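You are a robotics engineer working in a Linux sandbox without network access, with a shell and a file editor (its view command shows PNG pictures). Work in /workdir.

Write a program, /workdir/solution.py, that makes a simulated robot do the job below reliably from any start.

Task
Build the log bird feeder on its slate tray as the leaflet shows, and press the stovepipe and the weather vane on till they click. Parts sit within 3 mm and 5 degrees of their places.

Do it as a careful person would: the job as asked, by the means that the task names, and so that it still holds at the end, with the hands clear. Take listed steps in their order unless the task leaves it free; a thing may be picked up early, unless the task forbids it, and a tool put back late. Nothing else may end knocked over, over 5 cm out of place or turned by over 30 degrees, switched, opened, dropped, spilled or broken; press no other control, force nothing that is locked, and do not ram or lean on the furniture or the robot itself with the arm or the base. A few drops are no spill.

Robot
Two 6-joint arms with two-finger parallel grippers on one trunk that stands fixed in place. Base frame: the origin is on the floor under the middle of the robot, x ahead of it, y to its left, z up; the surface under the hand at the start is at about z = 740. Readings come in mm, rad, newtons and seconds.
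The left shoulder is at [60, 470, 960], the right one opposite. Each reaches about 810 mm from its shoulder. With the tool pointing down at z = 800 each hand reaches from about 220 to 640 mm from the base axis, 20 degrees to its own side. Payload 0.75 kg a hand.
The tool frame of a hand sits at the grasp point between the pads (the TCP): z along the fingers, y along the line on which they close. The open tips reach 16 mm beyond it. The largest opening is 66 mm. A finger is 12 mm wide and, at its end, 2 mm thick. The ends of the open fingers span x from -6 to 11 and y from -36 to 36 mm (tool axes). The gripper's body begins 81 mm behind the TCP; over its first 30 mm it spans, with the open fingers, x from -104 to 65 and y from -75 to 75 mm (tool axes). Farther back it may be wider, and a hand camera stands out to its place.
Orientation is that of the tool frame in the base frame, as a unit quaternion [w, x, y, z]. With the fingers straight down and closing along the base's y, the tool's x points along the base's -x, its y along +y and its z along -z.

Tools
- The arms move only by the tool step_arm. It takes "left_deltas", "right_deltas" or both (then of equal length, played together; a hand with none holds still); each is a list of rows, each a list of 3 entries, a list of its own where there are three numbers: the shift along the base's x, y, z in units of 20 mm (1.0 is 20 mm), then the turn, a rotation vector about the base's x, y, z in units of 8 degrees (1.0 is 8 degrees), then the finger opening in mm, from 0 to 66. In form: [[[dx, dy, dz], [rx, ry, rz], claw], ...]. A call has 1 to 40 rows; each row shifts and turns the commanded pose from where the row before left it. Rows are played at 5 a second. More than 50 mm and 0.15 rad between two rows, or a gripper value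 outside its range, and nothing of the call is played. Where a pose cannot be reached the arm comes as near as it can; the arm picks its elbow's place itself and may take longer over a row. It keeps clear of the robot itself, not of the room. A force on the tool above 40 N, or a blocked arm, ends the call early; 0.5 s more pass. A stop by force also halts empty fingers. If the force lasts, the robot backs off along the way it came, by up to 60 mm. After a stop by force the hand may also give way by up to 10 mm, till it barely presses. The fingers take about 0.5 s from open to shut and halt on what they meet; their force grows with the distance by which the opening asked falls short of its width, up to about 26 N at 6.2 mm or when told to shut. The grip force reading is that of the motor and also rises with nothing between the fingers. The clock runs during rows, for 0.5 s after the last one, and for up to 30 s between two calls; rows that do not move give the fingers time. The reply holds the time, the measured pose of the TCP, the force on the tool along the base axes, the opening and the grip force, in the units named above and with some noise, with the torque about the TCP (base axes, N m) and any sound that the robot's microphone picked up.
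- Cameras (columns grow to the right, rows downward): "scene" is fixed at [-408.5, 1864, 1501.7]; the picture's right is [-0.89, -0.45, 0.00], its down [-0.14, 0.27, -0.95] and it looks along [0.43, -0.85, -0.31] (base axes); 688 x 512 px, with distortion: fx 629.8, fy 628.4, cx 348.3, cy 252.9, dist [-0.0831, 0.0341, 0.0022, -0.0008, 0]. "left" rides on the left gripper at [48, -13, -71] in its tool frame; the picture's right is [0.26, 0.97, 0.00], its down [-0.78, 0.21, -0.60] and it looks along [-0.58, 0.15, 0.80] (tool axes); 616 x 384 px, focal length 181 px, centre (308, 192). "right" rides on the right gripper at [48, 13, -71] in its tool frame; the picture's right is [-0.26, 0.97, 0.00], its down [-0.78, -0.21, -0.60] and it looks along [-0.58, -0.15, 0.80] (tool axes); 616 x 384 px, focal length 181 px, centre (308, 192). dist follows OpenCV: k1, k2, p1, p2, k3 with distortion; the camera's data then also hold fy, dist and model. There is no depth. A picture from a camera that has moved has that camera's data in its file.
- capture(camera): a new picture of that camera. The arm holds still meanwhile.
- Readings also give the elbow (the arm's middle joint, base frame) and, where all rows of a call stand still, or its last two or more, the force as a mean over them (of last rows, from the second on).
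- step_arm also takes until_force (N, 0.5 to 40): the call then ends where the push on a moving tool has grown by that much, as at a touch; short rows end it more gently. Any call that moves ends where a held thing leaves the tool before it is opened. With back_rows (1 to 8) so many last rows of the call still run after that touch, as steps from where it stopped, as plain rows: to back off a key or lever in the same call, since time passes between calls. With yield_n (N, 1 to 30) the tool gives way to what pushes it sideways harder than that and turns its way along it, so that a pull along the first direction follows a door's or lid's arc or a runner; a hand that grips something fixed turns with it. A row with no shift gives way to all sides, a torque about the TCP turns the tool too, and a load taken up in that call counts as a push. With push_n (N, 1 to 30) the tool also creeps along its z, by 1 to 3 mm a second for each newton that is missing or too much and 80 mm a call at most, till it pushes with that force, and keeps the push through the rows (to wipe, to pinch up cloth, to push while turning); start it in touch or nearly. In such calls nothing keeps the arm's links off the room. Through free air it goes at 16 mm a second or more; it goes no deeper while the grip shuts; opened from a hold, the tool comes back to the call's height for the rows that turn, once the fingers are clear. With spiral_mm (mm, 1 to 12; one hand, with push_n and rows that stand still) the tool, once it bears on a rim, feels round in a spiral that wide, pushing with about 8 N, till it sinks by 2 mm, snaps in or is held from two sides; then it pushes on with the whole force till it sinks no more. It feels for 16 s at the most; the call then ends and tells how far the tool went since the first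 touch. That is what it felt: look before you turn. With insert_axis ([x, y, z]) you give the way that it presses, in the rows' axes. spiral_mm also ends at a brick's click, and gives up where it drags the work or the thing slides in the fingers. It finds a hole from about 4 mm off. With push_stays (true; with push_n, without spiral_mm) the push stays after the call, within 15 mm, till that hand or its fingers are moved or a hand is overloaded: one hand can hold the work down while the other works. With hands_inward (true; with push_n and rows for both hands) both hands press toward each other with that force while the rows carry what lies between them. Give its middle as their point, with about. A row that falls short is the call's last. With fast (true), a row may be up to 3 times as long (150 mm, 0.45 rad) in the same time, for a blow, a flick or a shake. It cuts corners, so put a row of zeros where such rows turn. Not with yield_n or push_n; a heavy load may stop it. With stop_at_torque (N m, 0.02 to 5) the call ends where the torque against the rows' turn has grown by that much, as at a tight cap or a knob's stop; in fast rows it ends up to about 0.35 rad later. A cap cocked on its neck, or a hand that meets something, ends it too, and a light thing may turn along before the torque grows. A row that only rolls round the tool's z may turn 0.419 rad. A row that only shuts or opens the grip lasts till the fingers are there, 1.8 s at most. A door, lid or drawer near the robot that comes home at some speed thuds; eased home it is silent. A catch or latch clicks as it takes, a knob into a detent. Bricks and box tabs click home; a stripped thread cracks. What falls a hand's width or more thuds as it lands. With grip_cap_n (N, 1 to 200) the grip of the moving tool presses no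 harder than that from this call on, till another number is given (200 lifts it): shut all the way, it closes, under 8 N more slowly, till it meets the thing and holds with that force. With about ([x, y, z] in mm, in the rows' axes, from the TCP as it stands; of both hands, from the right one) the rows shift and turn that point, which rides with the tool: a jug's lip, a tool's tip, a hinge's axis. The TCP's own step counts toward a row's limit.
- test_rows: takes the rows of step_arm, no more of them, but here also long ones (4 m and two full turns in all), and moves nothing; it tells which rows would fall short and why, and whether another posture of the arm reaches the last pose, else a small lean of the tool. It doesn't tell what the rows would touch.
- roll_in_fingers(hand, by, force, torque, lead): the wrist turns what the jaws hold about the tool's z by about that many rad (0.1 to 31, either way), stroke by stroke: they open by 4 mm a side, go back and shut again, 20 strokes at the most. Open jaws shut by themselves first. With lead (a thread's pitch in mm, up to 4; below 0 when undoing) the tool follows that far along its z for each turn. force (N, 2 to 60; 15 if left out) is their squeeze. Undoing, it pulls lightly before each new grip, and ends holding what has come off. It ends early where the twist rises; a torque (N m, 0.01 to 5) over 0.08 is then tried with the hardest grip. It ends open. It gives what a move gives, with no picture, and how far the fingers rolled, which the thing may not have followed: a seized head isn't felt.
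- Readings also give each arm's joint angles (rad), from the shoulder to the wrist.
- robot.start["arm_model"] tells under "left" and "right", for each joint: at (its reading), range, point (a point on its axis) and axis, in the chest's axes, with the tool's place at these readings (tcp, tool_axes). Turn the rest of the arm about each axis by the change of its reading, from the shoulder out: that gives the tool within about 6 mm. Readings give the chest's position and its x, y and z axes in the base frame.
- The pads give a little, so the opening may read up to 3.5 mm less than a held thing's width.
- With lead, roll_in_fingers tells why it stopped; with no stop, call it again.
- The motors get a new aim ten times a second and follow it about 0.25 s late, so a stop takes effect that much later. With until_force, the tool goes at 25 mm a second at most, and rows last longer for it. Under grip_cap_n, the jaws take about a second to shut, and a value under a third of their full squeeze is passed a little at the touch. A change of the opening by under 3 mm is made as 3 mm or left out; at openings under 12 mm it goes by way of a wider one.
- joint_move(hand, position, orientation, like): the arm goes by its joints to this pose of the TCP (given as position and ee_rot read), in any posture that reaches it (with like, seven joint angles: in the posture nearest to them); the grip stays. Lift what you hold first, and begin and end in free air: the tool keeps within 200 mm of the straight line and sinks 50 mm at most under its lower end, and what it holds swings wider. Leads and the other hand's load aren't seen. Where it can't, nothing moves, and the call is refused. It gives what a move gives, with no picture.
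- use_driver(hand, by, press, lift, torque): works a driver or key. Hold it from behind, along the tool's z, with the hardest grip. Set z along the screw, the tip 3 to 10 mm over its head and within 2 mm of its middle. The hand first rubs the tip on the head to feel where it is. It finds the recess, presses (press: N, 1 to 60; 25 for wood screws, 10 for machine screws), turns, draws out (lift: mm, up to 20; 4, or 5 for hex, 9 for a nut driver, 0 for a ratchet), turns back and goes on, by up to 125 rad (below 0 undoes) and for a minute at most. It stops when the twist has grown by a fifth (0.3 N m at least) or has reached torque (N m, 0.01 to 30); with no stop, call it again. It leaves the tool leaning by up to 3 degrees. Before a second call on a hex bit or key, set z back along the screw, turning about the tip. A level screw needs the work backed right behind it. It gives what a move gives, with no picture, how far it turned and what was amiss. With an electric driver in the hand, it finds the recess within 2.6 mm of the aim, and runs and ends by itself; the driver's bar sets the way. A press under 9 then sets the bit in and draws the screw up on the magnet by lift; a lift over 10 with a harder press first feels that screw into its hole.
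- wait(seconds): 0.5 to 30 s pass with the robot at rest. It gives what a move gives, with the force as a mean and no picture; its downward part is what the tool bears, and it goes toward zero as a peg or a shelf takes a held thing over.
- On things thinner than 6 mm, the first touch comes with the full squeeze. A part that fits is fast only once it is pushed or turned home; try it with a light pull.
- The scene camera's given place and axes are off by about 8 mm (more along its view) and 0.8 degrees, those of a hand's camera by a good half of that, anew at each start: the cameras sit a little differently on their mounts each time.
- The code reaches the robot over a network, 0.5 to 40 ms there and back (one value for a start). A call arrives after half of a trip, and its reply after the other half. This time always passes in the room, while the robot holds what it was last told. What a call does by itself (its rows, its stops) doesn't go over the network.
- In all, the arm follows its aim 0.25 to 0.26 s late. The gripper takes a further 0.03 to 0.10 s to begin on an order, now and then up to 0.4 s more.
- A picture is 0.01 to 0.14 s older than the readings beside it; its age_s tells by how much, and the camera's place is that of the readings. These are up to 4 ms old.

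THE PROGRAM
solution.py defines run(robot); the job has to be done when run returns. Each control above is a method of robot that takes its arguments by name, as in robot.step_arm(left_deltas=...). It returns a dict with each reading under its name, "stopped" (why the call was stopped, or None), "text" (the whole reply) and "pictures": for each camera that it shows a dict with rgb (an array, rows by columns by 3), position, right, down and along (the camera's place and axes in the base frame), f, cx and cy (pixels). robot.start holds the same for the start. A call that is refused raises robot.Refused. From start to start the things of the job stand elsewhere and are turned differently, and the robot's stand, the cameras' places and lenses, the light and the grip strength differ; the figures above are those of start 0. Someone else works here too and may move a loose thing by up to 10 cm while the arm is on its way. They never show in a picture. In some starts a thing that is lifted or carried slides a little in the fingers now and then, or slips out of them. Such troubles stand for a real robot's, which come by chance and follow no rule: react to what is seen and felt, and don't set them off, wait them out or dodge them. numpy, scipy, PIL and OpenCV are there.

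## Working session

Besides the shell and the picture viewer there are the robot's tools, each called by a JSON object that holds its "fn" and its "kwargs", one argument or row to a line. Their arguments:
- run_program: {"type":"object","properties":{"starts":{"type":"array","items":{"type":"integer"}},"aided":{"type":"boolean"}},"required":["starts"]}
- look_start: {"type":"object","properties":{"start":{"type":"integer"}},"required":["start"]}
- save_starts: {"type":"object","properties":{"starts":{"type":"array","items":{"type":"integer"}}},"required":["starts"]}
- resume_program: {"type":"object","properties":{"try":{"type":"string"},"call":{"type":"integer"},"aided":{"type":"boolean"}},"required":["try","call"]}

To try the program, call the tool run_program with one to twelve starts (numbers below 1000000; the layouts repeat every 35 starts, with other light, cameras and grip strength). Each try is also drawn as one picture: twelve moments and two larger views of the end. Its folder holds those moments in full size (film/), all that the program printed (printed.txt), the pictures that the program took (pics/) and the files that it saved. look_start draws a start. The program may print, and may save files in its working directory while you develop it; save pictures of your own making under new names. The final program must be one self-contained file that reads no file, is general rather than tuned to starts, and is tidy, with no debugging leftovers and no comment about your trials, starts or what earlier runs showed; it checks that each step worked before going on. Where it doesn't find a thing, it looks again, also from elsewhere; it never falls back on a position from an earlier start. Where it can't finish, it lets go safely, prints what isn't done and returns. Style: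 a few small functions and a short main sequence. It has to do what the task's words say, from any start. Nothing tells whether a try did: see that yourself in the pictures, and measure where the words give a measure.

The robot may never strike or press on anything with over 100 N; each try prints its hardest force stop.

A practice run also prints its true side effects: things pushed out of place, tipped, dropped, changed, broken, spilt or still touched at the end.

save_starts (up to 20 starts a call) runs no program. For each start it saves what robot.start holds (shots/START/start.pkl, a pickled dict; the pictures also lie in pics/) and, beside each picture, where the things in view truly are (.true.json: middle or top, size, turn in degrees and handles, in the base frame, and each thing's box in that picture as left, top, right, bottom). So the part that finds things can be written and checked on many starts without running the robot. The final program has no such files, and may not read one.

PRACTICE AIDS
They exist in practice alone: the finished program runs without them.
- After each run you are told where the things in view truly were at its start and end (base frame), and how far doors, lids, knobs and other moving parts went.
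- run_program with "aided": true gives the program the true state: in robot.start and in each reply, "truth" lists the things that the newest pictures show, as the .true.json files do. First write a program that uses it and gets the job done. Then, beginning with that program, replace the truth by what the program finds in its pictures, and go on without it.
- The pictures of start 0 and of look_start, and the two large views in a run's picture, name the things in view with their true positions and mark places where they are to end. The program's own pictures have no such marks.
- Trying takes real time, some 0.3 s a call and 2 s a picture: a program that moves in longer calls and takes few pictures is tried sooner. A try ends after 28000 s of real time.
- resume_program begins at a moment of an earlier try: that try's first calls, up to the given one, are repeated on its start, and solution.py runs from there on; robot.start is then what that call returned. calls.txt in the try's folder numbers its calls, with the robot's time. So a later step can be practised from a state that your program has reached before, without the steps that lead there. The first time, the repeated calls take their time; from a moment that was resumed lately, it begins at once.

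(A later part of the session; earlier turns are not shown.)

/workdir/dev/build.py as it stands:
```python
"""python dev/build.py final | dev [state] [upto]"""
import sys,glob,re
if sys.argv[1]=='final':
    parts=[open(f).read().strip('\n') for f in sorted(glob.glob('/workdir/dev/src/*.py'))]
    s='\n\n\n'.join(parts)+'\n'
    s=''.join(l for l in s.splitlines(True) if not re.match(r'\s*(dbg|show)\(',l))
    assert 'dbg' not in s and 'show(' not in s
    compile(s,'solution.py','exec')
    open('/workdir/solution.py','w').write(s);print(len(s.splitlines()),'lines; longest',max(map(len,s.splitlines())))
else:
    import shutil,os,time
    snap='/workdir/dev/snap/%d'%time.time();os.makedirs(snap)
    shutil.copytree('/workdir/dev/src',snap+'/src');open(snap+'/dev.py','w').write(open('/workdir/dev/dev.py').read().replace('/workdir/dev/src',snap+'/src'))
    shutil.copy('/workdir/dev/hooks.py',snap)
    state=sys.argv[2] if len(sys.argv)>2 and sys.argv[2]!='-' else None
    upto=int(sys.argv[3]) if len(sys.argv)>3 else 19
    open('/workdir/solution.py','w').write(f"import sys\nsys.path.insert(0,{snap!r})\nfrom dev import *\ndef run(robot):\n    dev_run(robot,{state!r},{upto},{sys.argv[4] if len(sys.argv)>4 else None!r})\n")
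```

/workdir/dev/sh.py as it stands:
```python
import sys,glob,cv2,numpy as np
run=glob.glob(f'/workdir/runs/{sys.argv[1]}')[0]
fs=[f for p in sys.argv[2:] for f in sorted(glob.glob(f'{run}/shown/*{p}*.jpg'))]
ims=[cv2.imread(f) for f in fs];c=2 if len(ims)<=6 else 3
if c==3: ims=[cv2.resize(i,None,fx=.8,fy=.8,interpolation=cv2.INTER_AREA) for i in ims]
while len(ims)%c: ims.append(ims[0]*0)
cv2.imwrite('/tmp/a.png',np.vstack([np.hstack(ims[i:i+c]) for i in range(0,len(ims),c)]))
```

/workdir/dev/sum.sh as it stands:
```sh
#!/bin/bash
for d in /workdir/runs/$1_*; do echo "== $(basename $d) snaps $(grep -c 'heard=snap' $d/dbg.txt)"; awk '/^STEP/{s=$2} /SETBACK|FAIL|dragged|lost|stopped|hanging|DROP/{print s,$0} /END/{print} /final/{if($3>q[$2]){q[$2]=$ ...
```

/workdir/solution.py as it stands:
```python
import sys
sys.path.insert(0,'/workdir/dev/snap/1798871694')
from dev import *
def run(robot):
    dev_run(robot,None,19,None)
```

{"fn": "run_program", "kwargs": {
  "starts": [3518,3519,3520,3522,3523,3524,3525,3526]
}}

```text
start 3518: the program ran to its end; ended at 1203 s after 571 calls; force stops 0; side effects: none; picture: runs/045_start3518/film.png
truly, at the start (base frame, mm): birch perch middle [268.0, 117.0, 746.0], turned -121.0 degrees; birch perch middle [286.0, -2.0, 746.0], turned 10.0 degrees; long log middle [262.0, 443.0, 752.0], turned 68.0 degrees; long log middle [327.0, 415.0, 752.0], turned -91.0 degrees; short log middle [260.0, 261.0, 752.0], turned -92.0 degrees; short log middle [335.0, 245.0, 752.0], turned -97.0 degrees; long log middle [385.0, 463.0, 752.0], turned 83.0 degrees; long log middle [441.0, 415.0, 752.0], turned -92.0 degrees; short log middle [384.0, 255.0, 752.0], turned -89.0 degrees; short log middle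 [538.0, 208.0, 752.0], turned -28.0 degrees; long log middle [497.0, 330.0, 752.0], turned 91.0 degrees; long log middle [646.0, 475.0, 752.0], turned -57.0 degrees; short log middle [594.0, 84.0, 752.0], turned 112.0 degrees; short log middle [698.0, 338.0, 752.0], turned 35.0 degrees; red gable middle [486.0, -147.0, 789.0], turned -110.0 degrees; green gable middle [575.0, -91.0, 789.0], turned -99.0 degrees
truly, at the end (base frame, mm): birch perch middle [455.0, 141.0, 776.0], turned -180.0 degrees; birch perch middle [456.0, -45.0, 776.0], turned 0.0 degrees; long log middle [421.0, 48.0, 813.0], turned 90.0 degrees; long log middle [421.0, 47.0, 789.0], turned 90.0 degrees; short log middle [456.0, 93.0, 801.0], turned -180.0 degrees; short log middle [456.0, 3.0, 778.0], turned -180.0 degrees; long log middle [491.0, 48.0, 789.0], turned 90.0 degrees; long log middle [491.0, 49.0, 766.0], turned -90.0 degrees; short log middle [456.0, 93.0, 778.0], turned 0.0 degrees; short log middle [457.0, 3.0, 801.0], turned 0.0 degrees; long log middle [420.0, 48.0, 766.0], turned 90.0 degrees; long log middle [491.0, 48.0, 813.0], turned -90.0 degrees; short log middle [456.0, 93.0, 825.0], turned -179.0 degrees; short log middle [457.0, 2.0, 825.0], turned 1.0 degrees; red gable middle [421.0, 47.0, 875.0], turned -89.0 degrees; shingled roof middle [456.0, 47.0, 882.0], turned -90.0 degrees

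start 3519: the program ran to its end; ended at 1300 s after 598 calls; force stops 0; side effects: none; picture: runs/045_start3519/film.png
truly, at the start (base frame, mm): birch perch middle [251.0, -76.0, 746.0], turned -112.0 degrees; birch perch middle [343.0, -70.0, 746.0], turned 95.0 degrees; long log middle [268.0, 337.0, 752.0], turned -102.0 degrees; long log middle [353.0, 339.0, 752.0], turned -89.0 degrees; short log middle [262.0, 95.0, 752.0], turned -103.0 degrees; short log middle [340.0, 149.0, 752.0], turned -87.0 degrees; long log middle [604.0, 440.0, 752.0], turned -77.0 degrees; long log middle [423.0, 320.0, 752.0], turned -96.0 degrees; short log middle [413.0, 149.0, 752.0], turned -105.0 degrees; short log middle [513.0, 182.0, 752.0], turned 164.0 degrees; long log middle [511.0, 295.0, 752.0], turned -68.0 degrees; long log middle [612.0, 285.0, 752.0], turned 127.0 degrees; short log middle [595.0, -48.0, 752.0], turned -88.0 degrees; short log middle [522.0, 103.0, 752.0], turned 162.0 degrees; red gable middle [485.0, -294.0, 789.0], turned -106.0 degrees; green gable middle [404.0, -280.0, 789.0], turned -75.0 degrees
truly, at the end (base frame, mm): birch perch middle [455.0, 43.0, 776.0], turned 0.0 degrees; birch perch middle [455.0, -143.0, 776.0], turned 180.0 degrees; long log middle [420.0, -49.0, 813.0], turned 89.0 degrees; long log middle [490.0, -50.0, 766.0], turned 91.0 degrees; short log middle [456.0, -94.0, 778.0], turned 180.0 degrees; short log middle [456.0, -94.0, 801.0], turned 180.0 degrees; long log middle [491.0, -49.0, 813.0], turned 90.0 degrees; long log middle [419.0, -49.0, 766.0], turned -90.0 degrees; short log middle [455.0, -5.0, 778.0], turned 0.0 degrees; short log middle [456.0, -94.0, 825.0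], turned 0.0 degrees; long log middle [491.0, -49.0, 789.0], turned 90.0 degrees; long log middle [421.0, -50.0, 789.0], turned 90.0 degrees; short log middle [456.0, -4.0, 825.0], turned 179.0 degrees; short log middle [454.0, -4.0, 801.0], turned 180.0 degrees; red gable middle [420.0, -51.0, 875.0], turned -89.0 degrees; shingled roof middle [455.0, -50.0, 882.0], turned -89.0 degrees

start 3520: the program ran to its end; ended at 1399 s after 592 calls; force stops 0; side effects: none; picture: runs/045_start3520/film.png
truly, at the start (base frame, mm): birch perch middle [341.0, 32.0, 746.0], turned 73.0 degrees; birch perch middle [393.0, 33.0, 746.0], turned -95.0 degrees; long log middle [311.0, 430.0, 752.0], turned -97.0 degrees; long log middle [389.0, 398.0, 752.0], turned -86.0 degrees; short log middle [318.0, 171.0, 752.0], turned -91.0 degrees; short log middle [383.0, 248.0, 752.0], turned -97.0 degrees; long log middle [436.0, 458.0, 752.0], turned -93.0 degrees; long log middle [489.0, 426.0, 752.0], turned -96.0 degrees; short log middle [657.0, 226.0, 752.0], turned 83.0 degrees; short log middle [648.0, 38.0, 752.0], turned 62.0 degrees; long log middle [621.0, 459.0, 752.0], turned 27.0 degrees; long log middle [703.0, 324.0, 752.0], turned -179.0 degrees; short log middle [458.0, 253.0, 752.0], turned -122.0 degrees; short log middle [583.0, 305.0, 752.0], turned -78.0 degrees; red gable middle [516.0, -188.0, 789.0], turned -89.0 degrees; green gable middle [580.0, -179.0, 789.0], turned -88.0 degrees
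truly, at the end (base frame, mm): birch perch middle [505.0, -43.0, 776.0], turned 0.0 degrees; birch perch middle [506.0, 143.0, 776.0], turned 0.0 degrees; long log middle [541.0, 50.0, 813.0], turned 90.0 degrees; long log middle [540.0, 50.0, 789.0], turned 90.0 degrees; short log middle [505.0, 5.0, 778.0], turned 180.0 degrees; short log middle [505.0, 6.0, 801.0], turned 0.0 degrees; long log middle [541.0, 51.0, 766.0], turned -91.0 degrees; long log middle [469.0, 51.0, 766.0], turned -90.0 degrees; short log middle [505.0, 5.0, 825.0], turned 179.0 degrees; short log middle [504.0, 95.0, 825.0], turned 179.0 degrees; long log middle [470.0, 51.0, 789.0], turned -91.0 degrees; long log middle [470.0, 51.0, 813.0], turned 89.0 degrees; short log middle [505.0, 95.0, 801.0], turned 0.0 degrees; short log middle [505.0, 95.0, 778.0], turned 0.0 degrees; red gable middle [470.0, 51.0, 875.0], turned -90.0 degrees; green gable middle [540.0, 51.0, 875.0], turned 90.0 degrees

start 3522: the program ran to its end; ended at 1333 s after 613 calls; force stops 0; side effects: none; picture: runs/045_start3522/film.png
truly, at the start (base frame, mm): birch perch middle [284.0, -78.0, 746.0], turned 11.0 degrees; birch perch middle [428.0, -306.0, 746.0], turned 87.0 degrees; long log middle [238.0, 290.0, 752.0], turned -90.0 degrees; long log middle [299.0, 331.0, 752.0], turned -92.0 degrees; short log middle [584.0, 91.0, 752.0], turned -97.0 degrees; short log middle [331.0, 72.0, 752.0], turned -88.0 degrees; long log middle [373.0, 296.0, 752.0], turned -79.0 degrees; long log middle [431.0, 337.0, 752.0], turned -87.0 degrees; short log middle [285.0, 83.0, 752.0], turned -92.0 degrees; short log middle [293.0, -26.0, 752.0], turned -8.0 degrees; long log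 middle [498.0, 361.0, 752.0], turned -88.0 degrees; long log middle [541.0, 292.0, 752.0], turned -90.0 degrees; short log middle [477.0, 141.0, 752.0], turned -75.0 degrees; short log middle [655.0, 349.0, 752.0], turned 27.0 degrees; red gable middle [464.0, -268.0, 789.0], turned -90.0 degrees; green gable middle [510.0, -310.0, 789.0], turned -96.0 degrees
truly, at the end (base frame, mm): birch perch middle [455.0, -144.0, 776.0], turned 0.0 degrees; birch perch middle [454.0, 43.0, 776.0], turned 180.0 degrees; long log middle [420.0, -51.0, 813.0], turned -90.0 degrees; long log middle [420.0, -50.0, 766.0], turned 90.0 degrees; short log middle [455.0, -5.0, 825.0], turned 1.0 degrees; short log middle [456.0, -95.0, 801.0], turned -180.0 degrees; long log middle [491.0, -50.0, 789.0], turned 90.0 degrees; long log middle [491.0, -51.0, 766.0], turned -90.0 degrees; short log middle [456.0, -5.0, 778.0], turned 180.0 degrees; short log middle [456.0, -96.0, 778.0], turned -180.0 degrees; long log middle [490.0, -50.0, 813.0], turned -90.0 degrees; long log middle [421.0, -51.0, 789.0], turned -90.0 degrees; short log middle [456.0, -5.0, 801.0], turned 0.0 degrees; short log middle [456.0, -95.0, 825.0], turned 1.0 degrees; red gable middle [420.0, -51.0, 875.0], turned -90.0 degrees; shingled roof middle [455.0, -51.0, 882.0], turned -91.0 degrees

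start 3523: the program ran to its end; ended at 2713 s after 1260 calls; force stops 0; side effects: none; picture: runs/045_start3523/film.png
truly, at the start (base frame, mm): birch perch middle [305.0, -13.0, 746.0], turned 43.0 degrees; birch perch middle [335.0, 151.0, 746.0], turned -88.0 degrees; long log middle [313.0, 319.0, 752.0], turned 96.0 degrees; long log middle [450.0, 457.0, 752.0], turned 83.0 degrees; short log middle [558.0, 201.0, 752.0], turned 6.0 degrees; short log middle [252.0, 123.0, 752.0], turned -73.0 degrees; long log middle [394.0, 460.0, 752.0], turned -91.0 degrees; long log middle [616.0, 457.0, 752.0], turned -178.0 degrees; short log middle [380.0, 291.0, 752.0], turned -86.0 degrees; short log middle [454.0, 249.0, 752.0], turned -90.0 degrees; long log middle [498.0, 415.0, 752.0], turned -90.0 degrees; long log middle [564.0, 339.0, 752.0], turned 82.0 degrees; short log middle [590.0, 40.0, 752.0], turned -64.0 degrees; short log middle [684.0, 305.0, 752.0], turned -82.0 degrees; red gable middle [435.0, -177.0, 789.0], turned -77.0 degrees; green gable middle [530.0, -148.0, 789.0], turned -70.0 degrees
truly, at the end (base frame, mm): birch perch middle [455.0, -43.0, 776.0], turned 180.0 degrees; birch perch middle [455.0, 143.0, 776.0], turned 180.0 degrees; long log middle [490.0, 51.0, 813.0], turned -91.0 degrees; long log middle [490.0, 51.0, 766.0], turned 89.0 degrees; short log middle [455.0, 6.0, 801.0], turned 0.0 degrees; short log middle [456.0, 95.0, 801.0], turned 180.0 degrees; long log middle [490.0, 50.0, 789.0], turned -91.0 degrees; long log middle [420.0, 51.0, 813.0], turned -90.0 degrees; short log middle [456.0, 95.0, 778.0], turned 0.0 degrees; short log middle [456.0, 5.0, 778.0], turned 0.0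 degrees; long log middle [420.0, 50.0, 789.0], turned -91.0 degrees; long log middle [420.0, 51.0, 766.0], turned 89.0 degrees; short log middle [455.0, 95.0, 825.0], turned 179.0 degrees; short log middle [454.0, 5.0, 825.0], turned -1.0 degrees; red gable middle [420.0, 50.0, 875.0], turned 90.0 degrees; green gable middle [491.0, 49.0, 875.0], turned -90.0 degrees
FAILURE no pipe was found

start 3524: the program ran to its end; ended at 1210 s after 553 calls; force stops 0; side effects: none; picture: runs/045_start3524/film.png
truly, at the start (base frame, mm): birch perch middle [290.0, 9.0, 746.0], turned -90.0 degrees; birch perch middle [585.0, 47.0, 746.0], turned 111.0 degrees; long log middle [334.0, 480.0, 752.0], turned -90.0 degrees; long log middle [484.0, 526.0, 752.0], turned 102.0 degrees; short log middle [326.0, 330.0, 752.0], turned 85.0 degrees; short log middle [289.0, 193.0, 752.0], turned 112.0 degrees; long log middle [378.0, 398.0, 752.0], turned -90.0 degrees; long log middle [498.0, 371.0, 752.0], turned -18.0 degrees; short log middle [607.0, 183.0, 752.0], turned 97.0 degrees; short log middle [445.0, 251.0, 752.0], turned -100.0 degrees; long log middle [659.0, 449.0, 752.0], turned -66.0 degrees; long log middle [566.0, 522.0, 752.0], turned -109.0 degrees; short log middle [533.0, 236.0, 752.0], turned -76.0 degrees; short log middle [673.0, 306.0, 752.0], turned 149.0 degrees; red gable middle [508.0, -197.0, 789.0], turned -61.0 degrees; green gable middle [587.0, -182.0, 789.0], turned -94.0 degrees
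truly, at the end (base frame, mm): birch perch middle [455.0, -43.0, 776.0], turned 0.0 degrees; birch perch middle [455.0, 143.0, 776.0], turned 180.0 degrees; long log middle [491.0, 49.0, 813.0], turned -90.0 degrees; long log middle [421.0, 49.0, 789.0], turned 90.0 degrees; short log middle [456.0, 4.0, 801.0], turned 0.0 degrees; short log middle [454.0, 4.0, 778.0], turned -1.0 degrees; long log middle [491.0, 50.0, 789.0], turned 90.0 degrees; long log middle [489.0, 50.0, 766.0], turned 90.0 degrees; short log middle [456.0, 94.0, 825.0], turned -179.0 degrees; short log middle [456.0, 94.0, 801.0], turned 180.0 degrees; long log middle [421.0, 49.0, 813.0], turned -90.0 degrees; long log middle [420.0, 50.0, 766.0], turned -90.0 degrees; short log middle [456.0, 94.0, 778.0], turned 180.0 degrees; short log middle [456.0, 4.0, 825.0], turned -180.0 degrees; red gable middle [421.0, 50.0, 875.0], turned -90.0 degrees; shingled roof middle [455.0, 50.0, 882.0], turned -91.0 degrees

start 3525: the program ran to its end; ended at 1204 s after 561 calls; force stops 0; side effects: none; picture: runs/045_start3525/film.png
truly, at the start (base frame, mm): birch perch middle [257.0, 120.0, 746.0], turned 66.0 degrees; birch perch middle [313.0, 29.0, 746.0], turned -85.0 degrees; long log middle [252.0, 404.0, 752.0], turned -76.0 degrees; long log middle [321.0, 454.0, 752.0], turned -79.0 degrees; short log middle [264.0, 256.0, 752.0], turned -96.0 degrees; short log middle [338.0, 204.0, 752.0], turned -94.0 degrees; long log middle [375.0, 453.0, 752.0], turned -90.0 degrees; long log middle [422.0, 404.0, 752.0], turned -96.0 degrees; short log middle [384.0, 255.0, 752.0], turned -89.0 degrees; short log middle [350.0, 12.0, 752.0], turned -89.0 degrees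; long log middle [534.0, 328.0, 752.0], turned -106.0 degrees; long log middle [605.0, 496.0, 752.0], turned -93.0 degrees; short log middle [610.0, 334.0, 752.0], turned -81.0 degrees; short log middle [435.0, 257.0, 752.0], turned 90.0 degrees; red gable middle [518.0, -193.0, 789.0], turned -97.0 degrees; green gable middle [584.0, -132.0, 789.0], turned -102.0 degrees
truly, at the end (base frame, mm): birch perch middle [455.0, 143.0, 776.0], turned 0.0 degrees; birch perch middle [455.0, -43.0, 776.0], turned 180.0 degrees; long log middle [420.0, 49.0, 813.0], turned 89.0 degrees; long log middle [490.0, 49.0, 813.0], turned 89.0 degrees; short log middle [456.0, 5.0, 825.0], turned 0.0 degrees; short log middle [456.0, 4.0, 801.0], turned 180.0 degrees; long log middle [490.0, 49.0, 789.0], turned 90.0 degrees; long log middle [420.0, 49.0, 766.0], turned -90.0 degrees; short log middle [456.0, 94.0, 778.0], turned 180.0 degrees; short log middle [456.0, 94.0, 825.0], turned 179.0 degrees; long log middle [490.0, 49.0, 766.0], turned -90.0 degrees; long log middle [420.0, 49.0, 789.0], turned 90.0 degrees; short log middle [456.0, 94.0, 801.0], turned 0.0 degrees; short log middle [455.0, 4.0, 778.0], turned -180.0 degrees; red gable middle [420.0, 49.0, 875.0], turned -90.0 degrees; shingled roof middle [456.0, 49.0, 882.0], turned -90.0 degrees

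start 3526: the program ran to its end; ended at 1403 s after 635 calls; force stops 0; side effects: none; picture: runs/045_start3526/film.png
truly, at the start (base frame, mm): birch perch middle [291.0, -111.0, 746.0], turned -54.0 degrees; birch perch middle [568.0, -76.0, 746.0], turned 82.0 degrees; long log middle [260.0, 345.0, 752.0], turned -71.0 degrees; long log middle [336.0, 413.0, 752.0], turned 86.0 degrees; short log middle [262.0, 86.0, 752.0], turned -77.0 degrees; short log middle [337.0, 150.0, 752.0], turned -97.0 degrees; long log middle [392.0, 389.0, 752.0], turned 85.0 degrees; long log middle [440.0, 332.0, 752.0], turned -92.0 degrees; short log middle [384.0, 155.0, 752.0], turned -89.0 degrees; short log middle [538.0, 138.0, 752.0], turned -123.0 degrees; long log middle [494.0, 287.0, 752.0], turned -90.0 degrees; long log middle [540.0, 355.0, 752.0], turned -92.0 degrees; short log middle [755.0, 335.0, 752.0], turned 75.0 degrees; short log middle [612.0, 141.0, 752.0], turned 92.0 degrees; red gable middle [432.0, -262.0, 789.0], turned -88.0 degrees; green gable middle [526.0, -314.0, 789.0], turned -114.0 degrees
truly, at the end (base frame, mm): birch perch middle [455.0, -142.0, 776.0], turned -180.0 degrees; birch perch middle [454.0, 43.0, 776.0], turned -180.0 degrees; long log middle [420.0, -50.0, 813.0], turned 90.0 degrees; long log middle [490.0, -50.0, 789.0], turned 91.0 degrees; short log middle [456.0, -94.0, 778.0], turned -180.0 degrees; short log middle [454.0, -4.0, 778.0], turned -180.0 degrees; long log middle [490.0, -50.0, 813.0], turned 91.0 degrees; long log middle [419.0, -49.0, 789.0], turned -90.0 degrees; short log middle [455.0, -94.0, 801.0], turned -180.0 degrees; short log middle [454.0, -4.0, 801.0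], turned 0.0 degrees; long log middle [491.0, -50.0, 766.0], turned 90.0 degrees; long log middle [419.0, -50.0, 766.0], turned -90.0 degrees; short log middle [454.0, -4.0, 825.0], turned -180.0 degrees; short log middle [454.0, -95.0, 825.0], turned 0.0 degrees; red gable middle [419.0, -51.0, 875.0], turned 90.0 degrees; green gable middle [489.0, -50.0, 875.0], turned 90.0 degrees
```

```bash
cd /workdir; dev/sum.sh 045 14; python dev/thr.py 045
```

```text
== 045_start3518 snaps 2
1 END call 565 t 1771 cpu 109
1  final vane 0.82 [0.5 0.1 0.2 -0.4 -0.6 2.1]
1  final pipe 0.48 [-0.3 0.5 -0.3 -0.3 0.2 -0.0]
1  final roof 0.84 [-0.1 -0.3 0.5 -0.1 -0.2 0.0]
== 045_start3519 snaps 2
1 10 SETBACK the long log cannot reach its place as it is held
1 END call 591 t 1770 cpu 120
1  final vane 0.82 [0.4 -0.3 -0.2 -0.4 -0.9 1.0]
1  final pipe 0.51 [0.4 -0.1 0.0 -0.3 1.0 -0.0]
1  final roof 0.90 [-0.2 -0.6 0.2 1.2 -0.2 0.1]
== 045_start3520 snaps 2
1 0 dragged [-5.2 39.7 0.0] [0.6 -0.2 1.9 -0.2 -0.5 -0.1]
1 2 dragged [-0.1 40.0 0.0] [0.3 0.4 2.4 -0.3 -0.4 -0.0]
1 14 SETBACK the green gable was taken badly
1 17 SETBACK the pipe has moved
1 END call 586 t 1790 cpu 127
1  final vane 0.92 [-0.5 -0.3 0.3 -0.5 0.9 -0.5]
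1  final pipe 0.69 [0.2 0.1 -0.3 -0.1 0.1 -0.1]
1  final roof 0.91 [-0.3 0.5 0.3 -0.5 -0.2 0.1]
== 045_start3522 snaps 2
1 1 SETBACK the perch does not lie in its cradles
1 18 SETBACK the vane has moved
1 END call 606 t 1768 cpu 111
1  final vane 0.83 [0.5 -0.4 0.0 -0.4 -0.1 -0.3]
1  final pipe 0.53 [0.0 0.1 -0.2 -0.0 0.6 -0.0]
1  final roof 0.88 [-0.4 -0.6 0.2 0.7 -0.2 -0.2]
== 045_start3523 snaps 0
1 11 SETBACK the long log is not on its pins
1 12 SETBACK the short log is not where it was
1 17 SETBACK the pipe is off its pin
1 17 lost pipe [415.9 126.7 767.3]
1 17 SETBACK no pipe can be reached
1 17 lost pipe [430.6 129.4 765.1]
1 17 SETBACK no pipe can be reached
1 17 lost pipe [460.5 124.2 765.0]
1 17 SETBACK no pipe can be reached
1 17 lost pipe [455.7 -14.7 762.5]
1 17 SETBACK no pipe can be reached
1 17 lost pipe [486.0 -29.0 765.3]
1 17 SETBACK no pipe can be reached
1 17 SETBACK the pipe is not where it was
== 045_start3524 snaps 2
1 1 SETBACK the fingers missed the perch
1 1 SETBACK the perch is not where it was
1 1 lost perch [465.4 -71.4 746.8]
1 1 SETBACK the perch is not where it was
1 1 hanging 0.13 [-0.1 2.2 16.7 0.3 2.4 0.9]
1 18 SETBACK the vane has moved
1 END call 547 t 1633 cpu 111
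1  final vane 0.84 [-0.2 -0.3 0.2 -0.4 0.9 -1.2]
1  final pipe 0.80 [-0.3 0.4 -0.5 -0.4 0.2 -0.0]
1  final roof 0.90 [-0.1 0.5 -0.1 -0.9 -0.1 -0.3]
== 045_start3525 snaps 2
1 16 SETBACK the roof is not on its pins
1 16 SETBACK the roof is not seen in the hand
1 END call 555 t 1950 cpu 106
1  final vane 0.88 [-0.2 0.0 -0.1 -0.1 -0.2 0.2]
1  final pipe 0.79 [0.1 0.4 -0.1 -0.3 0.0 0.0]
1  final roof 0.89 [0.1 0.8 0.3 -1.2 -0.2 -0.1]
== 045_start3526 snaps 2
1 0 SETBACK the fingers missed the perch
1 0 SETBACK the perch is not where it was
1 2 [141] stopped=stopped in row 6 (left hand): the held thing left the tool; the commanded pose is now the meas
1 2 SETBACK stopped in row 6 (left hand): the held thing left the tool; the commanded pose is now the measured o
1 2 hanging 0.12 [0.4 -0.8 39.8 -6.7 0.5 0.0]
1 2 hanging 0.15 [8.6 0.2 8.6 -0.3 -0.2 0.3]
1 11 SETBACK the long log has moved
2 18 SETBACK the vane has moved
1 END call 628 t 1748 cpu 123
1  final vane 0.83 [-0.3 -0.1 -0.2 -0.2 0.7 0.3]
1  final pipe 0.78 [-0.2 -0.2 -1.1 -0.4 0.9 -0.0]
1  final roof 0.93 [-0.0 -0.7 0.3 0.6 -0.0 0.1]
045_start3518 17 n 8 toolz [ 0.   1.  -0.3] sights [0.82, 0.72, 0.97, 0.92] z -3.1 last [-4.1  3.2 -7.3] thr [ 2.3  2.7 -7.9]
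045_start3522 17 n 4 toolz [ 0.2  0.8 -0.6] sights [0.79, 0.81, 0.88, 0.93] z -3.9 last [ -0.2   0.7 -10.5] thr [  1.9  -1.  -10.2]
045_start3525 17 n 3 toolz [-0.3 -0.9 -0.5] sights [0.88, 0.72, 0.67, 0.68] z -3.5 last [ -1.7  -0.  -10.4] thr [  2.3  -1.7 -10. ]
17 [0 1 2 3 1 0 0 0 1]
045_start3519 18 n 6 toolz [ 0.   0.2 -1. ] sights [0.67, 0.59, 0.64, 0.75] z -1.2 last [-2.6 -0.9 -6.1] thr [-0.4  0.5 -5.3]
045_start3522 18 n 4 toolz [ 0.   0.4 -0.9] sights [0.88, 0.83, 0.83, 0.8] z -1.9 last [-0.7 -0.2 -9.4] thr [ 1.2 -1.6 -9.4]
045_start3526 18 n 4 toolz [-0.   0.4 -0.9] sights [0.73, 0.76, 0.81, 0.8] z 0.0 last [ 0.3 -1.9 -6.7] thr [ 0.1  0.4 -6.1]
18 [0 2 2 0 2 0 1]
```

```bash
cd /workdir; awk '/^STEP 17/{p=1} p' runs/045_start3523/dbg.txt | cut -c1-120 | head -62; ls runs/045_start3523/shown | awk -F_ '$1>480 && $1<620' | grep jpg | tr '\n' ' '; python dev/build.py final; awk 'length>130{print FILENAME": "FNR": "length}' dev/src/*.py | grep -v xxx | head -40; awk 'length>130' solution.py | wc -l; wc -l solution.py
```

```text
STEP 17 pipe call 451 t 1134 cpu 96
  start pipe [614.3 -109.6 750.5] right cost 12.2 grasp 5.1 staged
    look 0.83 [1.2 -0.7 1.0 0.2 -0.0 -0.0]
      settle [1.1 1.6 -1.6] 4.50
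      settle [0.2 0.7 -1.0] 3.80
    gap 16.70 [-0.3 0.2 -0.9 0.0 -0.1 -0.1]
    load 0.86 [1.3 -3.0 0.3 -15.4 -5.5 -5.8]
  stage [498.9 -254.3 748.9] 126.90
    load 0.81 [-0.8 -0.1 1.0 -0.3 2.4 0.0]
      settle [-0.3 0.6 -1.1] 4.10
  start pipe [490.2 -242.8 750.8] right cost 2.3 grasp 1.1 direct
    look 0.97 [1.1 -1.5 -6.0 1.4 0.0 -0.2]
      settle [-1.9 1.2 -0.9] 3.40
      settle [0.3 0.2 1.1] 3.20
    gap 16.70 [0.9 -0.4 1.1 -0.2 0.1 -0.1]
    load 1.00 [0.4 -1.0 1.6 -0.3 -1.4 -0.8]
    load 0.70 [0.0 0.1 0.1 -0.3 0.7 -0.1]
    sight 1.09 [0.9 -0.6 0.1 0.1 0.1 -0.1]
    load 0.84 [0.0 -0.1 -0.1 -0.1 -0.1 0.2]
    sight 1.05 [0.1 -0.4 0.1 0.2 0.1 0.0]
    load 0.75 [0.0 -0.0 -0.0 -0.1 -0.1 0.1]
    sight 0.93 [0.3 -0.4 -0.1 0.4 0.1 0.0]
      thread 0 [0.0 0.0 -8.0] [-0.8 0.3 -4.2]
      thread 1 [0.5 -0.2 -8.0] [0.3 0.4 -3.7]
      thread 2 [0.5 -0.3 -8.0] [-0.6 -0.6 -7.2]
    load 0.79 [0.0 -0.0 -0.1 -0.3 0.1 0.2]
    sight 0.87 [0.7 -2.5 -0.0 0.6 0.0 -0.6]
    threaded [0.5 -0.2 -7.2 -0.1 0.5 0.3]
  press left -0.93 [0.4 -0.1 -0.9]
    sight 0.97 [1.5 -2.2 -0.0 0.1 -0.0 -0.8]
    sight 0.90 [0.0 -0.6 -0.1 0.1 0.0 -0.1]
      settle [-0.1 -1.5 1.8] 4.30
      settle [1.0 -2.3 3.4] -3.80
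      settle [0.2 -1.1 2.5] -4.30
    push 1.50 [-2.4 3.1 -8.9 0.8 0.9 -0.3] [5.8 -7.2 3.4] 8.70
    push 3 [-2.3 3.3 -21.5 0.9 1.1 -0.4] [-3.4 3.4 0.8] 8.70
    sight 0.80 [-0.7 0.7 0.1 -0.7 0.1 -0.1]
    inspect 0.03 [0.0 0.3 -1.0 -0.3 0.1 -0.0]
    rival 0.07 [0.4 -0.2 5.5 -1.7 0.4 0.0]
    sight 0.98 [-0.9 -0.5 -0.1 -0.1 -0.5 -0.0]
    inspect 0.00 [-0.0 -0.0 0.0 0.0 0.0 0.0]
    rival 0.00 [-0.0 -0.1 3.9 -0.1 0.1 0.0]
  SETBACK the pipe is off its pin
    sight 0.83 [-0.4 0.6 0.1 -0.7 0.1 -0.1]
    inspect 0.04 [0.1 -0.1 0.9 0.2 0.1 -0.0]
    rival 0.04 [0.3 -0.3 5.8 -1.6 0.4 -0.0]
    sight 0.92 [-1.0 -0.8 -0.1 -0.1 -0.4 0.0]
    inspect 0.00 [-0.0 0.0 -0.0 -0.0 0.0 -0.0]
    rival 0.00 [0.0 -0.0 4.0 -0.1 0.0 0.0]
   search pipe 0 ()
   search pipe 1 ((0.64 (416.00 127.00)) (0.49 (494.00 128.00)))
  start pipe [415.9 126.7 767.3] left cost inf grasp 1.1 direct
  start pipe [415.9 126.7 767.3] left cost inf grasp 1.1 direct
  start pipe [415.9 126.7 767.3] left cost inf grasp 1.1 direct
    lost pipe [415.9 126.7 767.3]
  SETBACK no pipe can be reached
    sight 0.80 [-0.4 0.5 0.1 -0.7 0.1 -0.1]
    inspect 0.01 [-0.1 -0.0 -0.4 -0.0 -0.2 -0.0]
    rival 0.06 [-0.2 -0.4 6.4 -0.9 1.3 0.0]
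    sight 0.83 [-0.8 -0.8 -0.1 -0.1 -0.4 0.0]
    inspect 0.00 [-0.0 -0.0 0.0 0.0 0.0 0.0]
    rival 0.00 [0.1 -0.0 4.1 -0.1 -0.0 0.0]
0486_sight.jpg 0488_sight.jpg 0499_inspect.jpg 0499_sight.jpg 0501_inspect.jpg 0501_sight.jpg 0505_inspect.jpg 0505_sight.jpg 0507_inspect.jpg 0507_sight.jpg 0513_inspect.jpg 0513_sight.jpg 0515_inspect.jpg 0515_sight.jpg 0521_inspect.jpg 0521_sight.jpg 0523_inspect.jpg 0523_sight.jpg 0529_inspect.jpg 0529_sight.jpg 0531_inspect.jpg 0531_sight.jpg 0568_inspect.jpg 0568_sight.jpg 0570_inspect.jpg 0570_sight.jpg 0576_inspect.jpg 0576_sight.jpg 0578_inspect.jpg 0578_sight.jpg 0585_pick.jpg 0591_inspect.jpg 0591_sight.jpg 0593_inspect.jpg 0593_sight.jpg 0597_pick.jpg 0601_pick.jpg 0606_inspect.jpg 0606_sight.jpg 0608_inspect.jpg 0608_sight.jpg 1839 lines; longest 147
dev/src/20_vision.py: 62: 147
dev/src/25_search.py: 76: 141
dev/src/25_search.py: 197: 134
dev/src/30_arm.py: 159: 133
dev/src/45_site.py: 134: 132
dev/src/50_plan.py: 151: 131
dev/src/50_plan.py: 167: 265
dev/src/60_handle.py: 44: 133
6
1839 solution.py
```

```bash
cd /workdir; ls runs/045_start3523/shown | awk -F_ '$1>470 && $1<500' | grep jpg | tr '\n' ' '; python dev/sh.py 045_start3523 0482_sight 0486_sight 0488_sight 0499_inspect; grep -n . runs/045_start3523/calls.txt | sed -n 478,498p | cut -c1-150
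```

```text
0472_load.jpg 0472_sight.jpg 0474_load.jpg 0474_sight.jpg 0476_load.jpg 0476_sight.jpg 0479_load.jpg 0479_sight.jpg 0486_sight.jpg 0488_sight.jpg 0499_inspect.jpg 0499_sight.jpg 478:478 998.1 s step_arm
479:479 998.2 s capture
480:480 1000.2 s step_arm
481:481 1001.7 s step_arm
482:482 1004.0 s step_arm
483:483 1009.4 s step_arm
484:484 1017.9 s step_arm
485:485 1020.4 s step_arm
486:486 1020.4 s capture
487:487 1022.9 s step_arm
488:488 1022.9 s capture
489:489 1024.9 s step_arm
490:490 1026.4 s step_arm
491:491 1027.4 s step_arm
492:492 1028.3 s step_arm
493:493 1029.2 s step_arm
494:494 1030.5 s step_arm
495:495 1031.9 s step_arm
496:496 1033.0 s step_arm
497:497 1035.1 s step_arm
498:498 1041.1 s step_arm
```

View /tmp/a.png

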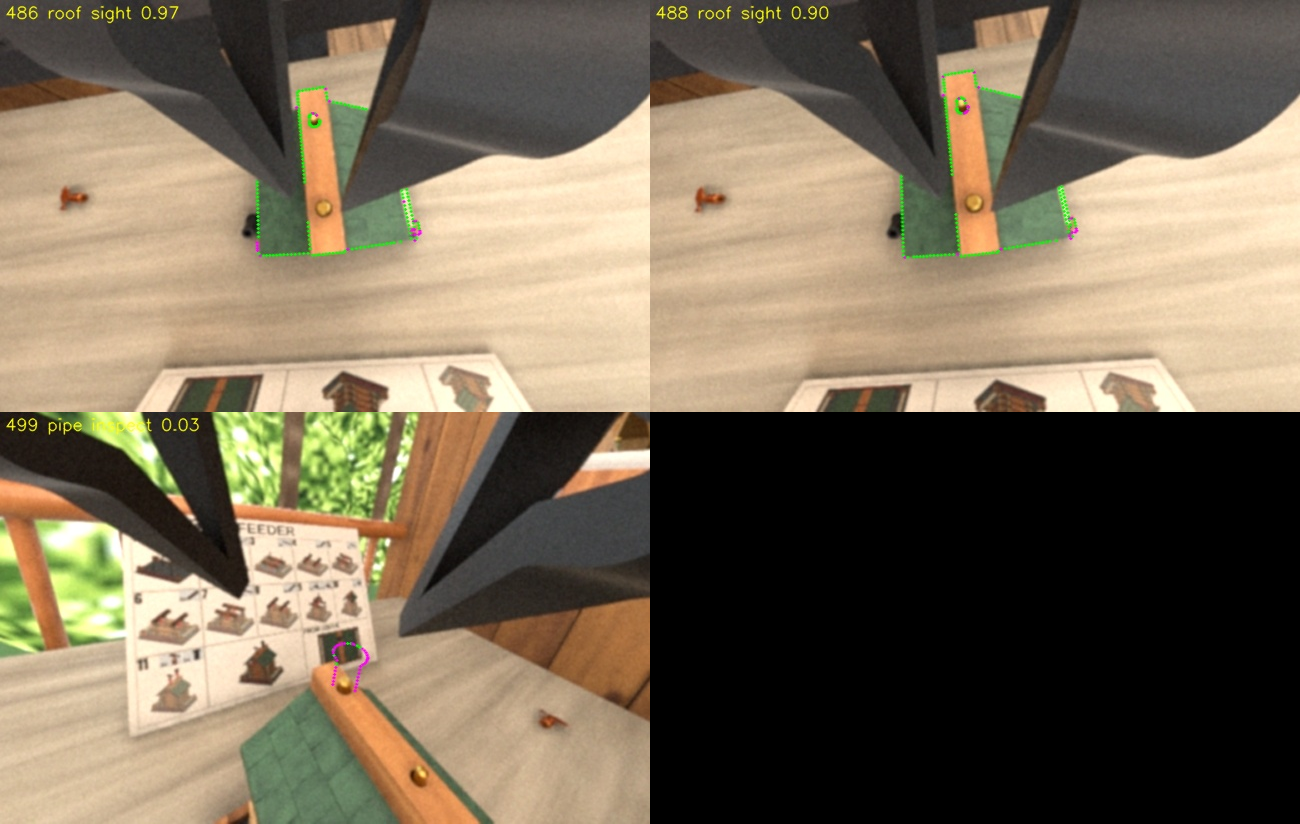

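```bash
cd /workdir; awk '/^STEP 17/{p=1} p' runs/045_start3523/dbg.txt | grep -E "search|lost|look|refound|SETBACK|gap" | cut -c1-130 | head -44; python dev/sh.py 045_start3523 0479_sight 0479_load 0585_pick 0597_pick; cat dev/src/25_search.py | sed -n 60,211p
```

```text
    look 0.83 [1.2 -0.7 1.0 0.2 -0.0 -0.0]
    gap 16.70 [-0.3 0.2 -0.9 0.0 -0.1 -0.1]
    look 0.97 [1.1 -1.5 -6.0 1.4 0.0 -0.2]
    gap 16.70 [0.9 -0.4 1.1 -0.2 0.1 -0.1]
  SETBACK the pipe is off its pin
   search pipe 0 ()
   search pipe 1 ((0.64 (416.00 127.00)) (0.49 (494.00 128.00)))
    lost pipe [415.9 126.7 767.3]
  SETBACK no pipe can be reached
   search pipe 1 ((0.51 (431.00 129.00)) (0.50 (475.00 131.00)))
    lost pipe [430.6 129.4 765.1]
  SETBACK no pipe can be reached
   search pipe 1 ((0.61 (461.00 124.00)) (0.33 (422.00 128.00)))
    lost pipe [460.5 124.2 765.0]
  SETBACK no pipe can be reached
   search pipe 1 ((0.38 (444.00 126.00)) (0.24 (417.00 128.00)))
   search pipe 1 ((0.45 (465.00 124.00)) (0.29 (412.00 125.00)))
   search pipe 14 ((0.89 (456.00 -15.00)) (0.61 (456.00 -54.00)))
    lost pipe [455.7 -14.7 762.5]
  SETBACK no pipe can be reached
   search pipe 1 ((0.55 (486.00 -29.00)) (0.40 (497.00 -63.00)))
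    lost pipe [486.0 -29.0 765.3]
  SETBACK no pipe can be reached
   search pipe 1 ((0.46 (483.00 -28.00)) (0.41 (426.00 -29.00)))
   search pipe 1 ((0.42 (460.00 -23.00)) (0.51 (474.00 -67.00)))
    look 0.35 [0.0 1.8 -1.1 2.6 -0.0 -0.3]
    refound pipe [429.9 -53.4 762.9] 0.57
  SETBACK the pipe is not where it was
    lost pipe [429.9 -53.4 762.9]
  SETBACK no pipe can be reached
   search pipe 1 ((0.75 (492.00 -69.00)) (0.38 (488.00 -29.00)))
    look 0.57 [0.4 -7.8 2.3 -15.6 -0.4 3.1]
  SETBACK the pipe has moved
    look 0.32 [0.3 2.7 -1.7 -2.0 -0.0 0.4]
    refound pipe [513.8 42.7 757.9] 0.41
    lost pipe [489.8 -65.7 751.8]
  SETBACK the pipe is not where it was
   search pipe 1 ((0.42 (444.00 -29.00)) (0.39 (474.00 -68.00)))
   search pipe 1 ((0.38 (428.00 -54.00)) (0.37 (491.00 -65.00)))
   search pipe 14 ((0.57 (490.00 -63.00)) (0.54 (458.00 -25.00)))
    lost pipe [490.1 -63.5 751.3]
  SETBACK no pipe can be reached
   search pipe 1 ((0.31 (480.00 -68.00)) (0.35 (449.00 -26.00)))
   search pipe 1 ((0.53 (460.00 -23.00)) (0.21 (498.00 -59.00)))
    xs, ys = (np.arange(c.min() - 14, c.max() + 14) for c in moved(thing.frame, thing.shape.corners).T[:2])
    height, material = from_above(thing, xs, ys)
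    covered = material != MATERIAL['table']
    away, nearest = distance_transform_edt(~covered, return_indices=True)
    height, material = height[tuple(nearest)], material[tuple(nearest)]
    main = np.isin(material, np.flatnonzero(np.bincount(material[covered]) > 0.035 * covered.sum()))
    groups = []
    for mask, count in ((distance_transform_edt(covered) > 2.5, 60), ((away > 7) & (away < 11), 40)):
        i, j = np.random.default_rng(0).permutation(np.argwhere(mask & main))[:count].T
        weights = np.bincount(material[i, j])[material[i, j]] ** -0.5
        groups.append((np.column_stack([xs[i], ys[j], height[i, j]]), material[i, j], weights / weights.sum()))
    return groups


def seeds_of(view, model, others, centre, reach, tumbled):
    """Points at which a picture has a part's colour: on the table, and for a tumbled part also on top of other things."""
    span, eye, own = np.arange(-reach, reach + 1, 7 if model.name in ('tray', 'roof') else 3.5), view.camera[:3, 3], model.shape.materials[0]
    seeds = np.stack(np.meshgrid(centre[0] + span, centre[1] + span, model.heart[2:]), axis=-1).reshape(-1, 3)
    on_table = (seeds[:, 0] > 205) & (seeds[:, 0] < (900 if model.name == 'leaflet' else 815)) & (abs(seeds[:, 1]) < 640)
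    seeds = seeds[on_table & (view.suits(own, view.cells(seeds)) > 0.4)]
    distance, (depth, material, which) = (seeds - eye) @ view.camera[:3, 2], view.cast(view.pixels(seeds), others)
    bearers = [index for index, other in enumerate(others) if tumbled and other.name != 'leaflet']
    aloft = np.isin(which, bearers) & (material != own)
    lifted = eye + (seeds - eye)[aloft] * ((depth - seeds[:, 2] + TABLE) / distance)[aloft, None]
    return np.vstack([seeds[(depth > distance - 5) & ~aloft], lifted])


def guesses(view, name, way, others, centre, reach, tumbled=False):
    """Likely places of a part in a picture near a centre, as (score, thing), each also turned end for end."""
    model, reversible = Thing(name, resting(name, RESTS[name][way])), name in REVERSIBLE and way == 0
    seeds = seeds_of(view, model, others, centre, reach, tumbled)
    if len(seeds) < 3:
        return []
    yaws, scores, offsets = np.arange(0, 180 if reversible else 360, 10), [], seeds - model.heart
    (core, stuff, weights), (ring, rim, shares) = pattern(name, way)
    for yaw in yaws:
        inside, around = (view.cells(offsets[:, None] + points @ spin(Z, yaw).T) for points in (core, ring))
        inside, alike, bare = view.suits(stuff, inside), view.suits(rim, around), view.suits(MATERIAL['table'], around)
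        scores.append(inside.clip(0) @ weights / np.maximum((inside >= 0) @ weights, 0.8)
                      - (alike + 0.3 * (1 - bare)) * (alike >= 0) @ shares / np.maximum((alike >= 0) @ shares, 0.3))
    scores, result = np.array(scores), []

    def best_of(table):
        turned, seed = np.unravel_index(table.argmax(), table.shape)
        result.append((table.max(), Thing(name, pose(offsets[seed], spin(Z, yaws[turned])) @ model.frame)))
        return yaws[turned], result[-1][1].holds(seeds, 8)
    while scores.max() > (0.15 if tumbled else 0.3) and len(result) < 12:
        yaw, covered = best_of(scores)
        if not reversible:
            best_of(scores * covered * (abs((yaws - yaw) % 360 - 180) < 35)[:, None])
        scores[:, covered] = 0
    return result


def agreement(view, thing, others):
    """How well the pixels that a thing should cover suit it, and which share of it is in sight."""
    corners = view.pixels(moved(thing.frame, thing.shape.corners)).clip(-300, 900)
    pixels = corners.min(axis=0) + np.ptp(corners, axis=0) * np.random.default_rng(0).random((900, 2))
    pixels = pixels[view.cast(pixels, [thing], hand=False)[1] != MATERIAL['table']]
    shown = pixels[view.inside(pixels)]
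    _, material, which = view.cast(shown, [thing, *others])
    suits = view.suits(material, (shown + 0.5).astype(int) @ (1, view.rgb.shape[1]))
    suits, material = suits[(which == 0) & (suits >= 0)], material[(which == 0) & (suits >= 0)]
    if len(suits) < 5:
        return 0.0, 0.0
    means = np.bincount(material, suits)[material] / np.bincount(material)[material]
    return np.exp(np.log(0.05 + 0.95 * means).mean()), len(suits) / len(pixels)


def bareness(view, thing, others):
    """How much of the table is seen on the worst side of a thing, unless known things hide it."""
    way = way_of(thing)
    ring = moved(thing.frame @ inv(resting(thing.name, RESTS[thing.name][way])), pattern(thing.name, way)[1][0])
    ring[:, 2] = TABLE
    bare = view.suits(MATERIAL['table'], view.cells(ring))
    bare[(bare < 0) | (view.cast(view.pixels(ring), [thing, *others])[2] >= 0)] = 1
    sides = (ring - thing.heart)[:, :2] @ [[1, 1, 0, -1], [0, 1, 1, 1]] > 0
    return min(bare[half].mean() for half in np.hstack([sides, ~sides]).T)


def doubles(thing):
    """A lying part and the poses that are easily taken for its own: slid along itself, or turned about."""
    if thing.name == 'perch':
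        return [thing.at(thing.frame @ pose((slide, 0, 0))) for slide in (0, 7, -7, 14, -14)]
    if 'log' in thing.name:
        now = np.degrees(np.arctan2(*thing.frame[2, 1:3])) * (abs(thing.frame[2, 0]) < 0.7)
        rests = sorted((0, 45, -45, 90), key=lambda rest: abs((rest - now + 90) % 180 - 90))
        return [thing.at(thing.frame @ pose(rotation=spin(X, rest - now))) for rest in rests]
    if thing.name == 'vane':
        axis, yaws = (Z, (0, 20, -20, 40, -40)) if thing.frame[2, 2] > 0.7 else (Y, (0, 15, -15))
        return [thing.at(thing.frame @ pose(rotation=spin(axis, yaw) @ spin(Z, roll))) for roll in (0, 180) for yaw in yaws]
    middle = pose(moved(thing.frame, (thing.shape.low + thing.shape.high) / 2))
    yaws = {'pipe': (0, 20, -20, 180, 160, 200), 'roof': (0, 180)}.get(thing.name, (0,))
    return [thing.at(middle @ pose(rotation=spin(Z, yaw)) @ inv(middle) @ thing.frame) for yaw in yaws]


def snap(view, starts, others, spread, reaches, pivot=None):
    """Of several starts, the one that can be moved best onto its outline in a picture, as (share found, thing).

    The notch of a log is easily taken for its end, so a log that fits poorly is also tried slid along.
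    """
    def snapped(start, steps, handicap):
        motion, share = align(view, [start], others, pose(start.heart) if pivot is None else pivot, spread, steps)
        return share - handicap, start.at(motion @ start.frame)
    found, seen = max((snapped(start, reaches, 0.04 * bool(index)) for index, start in enumerate(starts)), key=merit)
    slid = [seen.at(seen.frame @ pose((slide, 0, 0))) for slide in (9, -9) if 'log' in seen.name and 0.35 < found < 0.85]
    return max([(found, seen)] + [snapped(start, reaches[-3:], 0.04) for start in slid], key=merit)


def fit(view, starts, others, spread, reaches, pivot=None):
    """A thing snapped to a picture and judged by outline and colours, as (quality, thing)."""
    found, seen = snap(view, starts, others, spread, reaches, pivot)
    return found * agreement(view, seen, others)[0], seen


def snap_loose(view, part, others, reaches, tumbled):
    """A loose part on its outline in a picture, lying flat or, if it may have tumbled, propped up; as (share found, thing)."""
    flat = snap(view, doubles(part), others, (5, 5, 2, 0.6, 0.6, 7), reaches)
    if not tumbled or flat[0] > 0.75:
        return flat
    found, seen = snap(view, doubles(part), others, (8, 8, 10, 10, 10, 10), (20, 12, 8, 4, 2, 2))
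    sunk = moved(seen.frame, seen.shape.corners)[:, 2].min() < TABLE - 6
    return max(flat, (found - 0.1 - sunk, seen), key=merit)


def taken(point, things, margin=6):
    """Whether one of the things fills the room at a point; the tray does so only up to its slate."""
    return any(thing.holds(point, margin) and (thing.name != 'tray' or point[2] < thing.heart[2] + 3) for thing in things)


def find(views, name, others, count=1, centre=None, reach=300, tumbled=False):
    """The best fits of a part in pictures, as (quality, thing)."""
    leads = [(score, thing, view) for view in views for way in range(len(RESTS[name])) for score, thing in
             guesses(view, name, way, others, view.camera[:3, 3] if centre is None else centre, reach, tumbled)]
    fits, tried = [], []
    for _, thing, view in sorted(leads, key=merit, reverse=True):
        tries = [seer for seer, heart in tried if norm(thing.heart - heart) < 30]
        if len(tried) > 4 * count + 14 or len(tries) > (5 if count < 4 else 2) or tries.count(view) > 1 or taken(thing.heart, others):
            continue
        tried.append((view, thing.heart))
        found, thing = snap_loose(view, thing, others, (8, 4, 2, 2), tumbled)
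        witnesses = [view] + sorted(views, key=lambda other: norm(other.camera[:3, 3] - thing.heart))[:4] * (len(views) > 1)
        suits, shares = np.transpose([agreement(other, thing, others) for other in witnesses])
        if name in ('perch', 'pipe', 'vane'):
            found *= min(1, 0.15 + 1.25 * bareness(view, thing, others))
        found *= 1 - 0.2 * (moved(thing.frame, thing.shape.corners)[:, 2].min() > TABLE + 20)
        fits.append((found * np.average(suits, weights=shares ** 2 + 1e-6) * (0.7 + 0.3 * shares[0]), thing))
    result = []
    for quality, thing in sorted(fits, key=merit, reverse=True):
        if quality > 0.2 and not taken(thing.heart, [*others, *(other for _, other in result)]):
            result.append((quality, thing))
    return result[:count]
```

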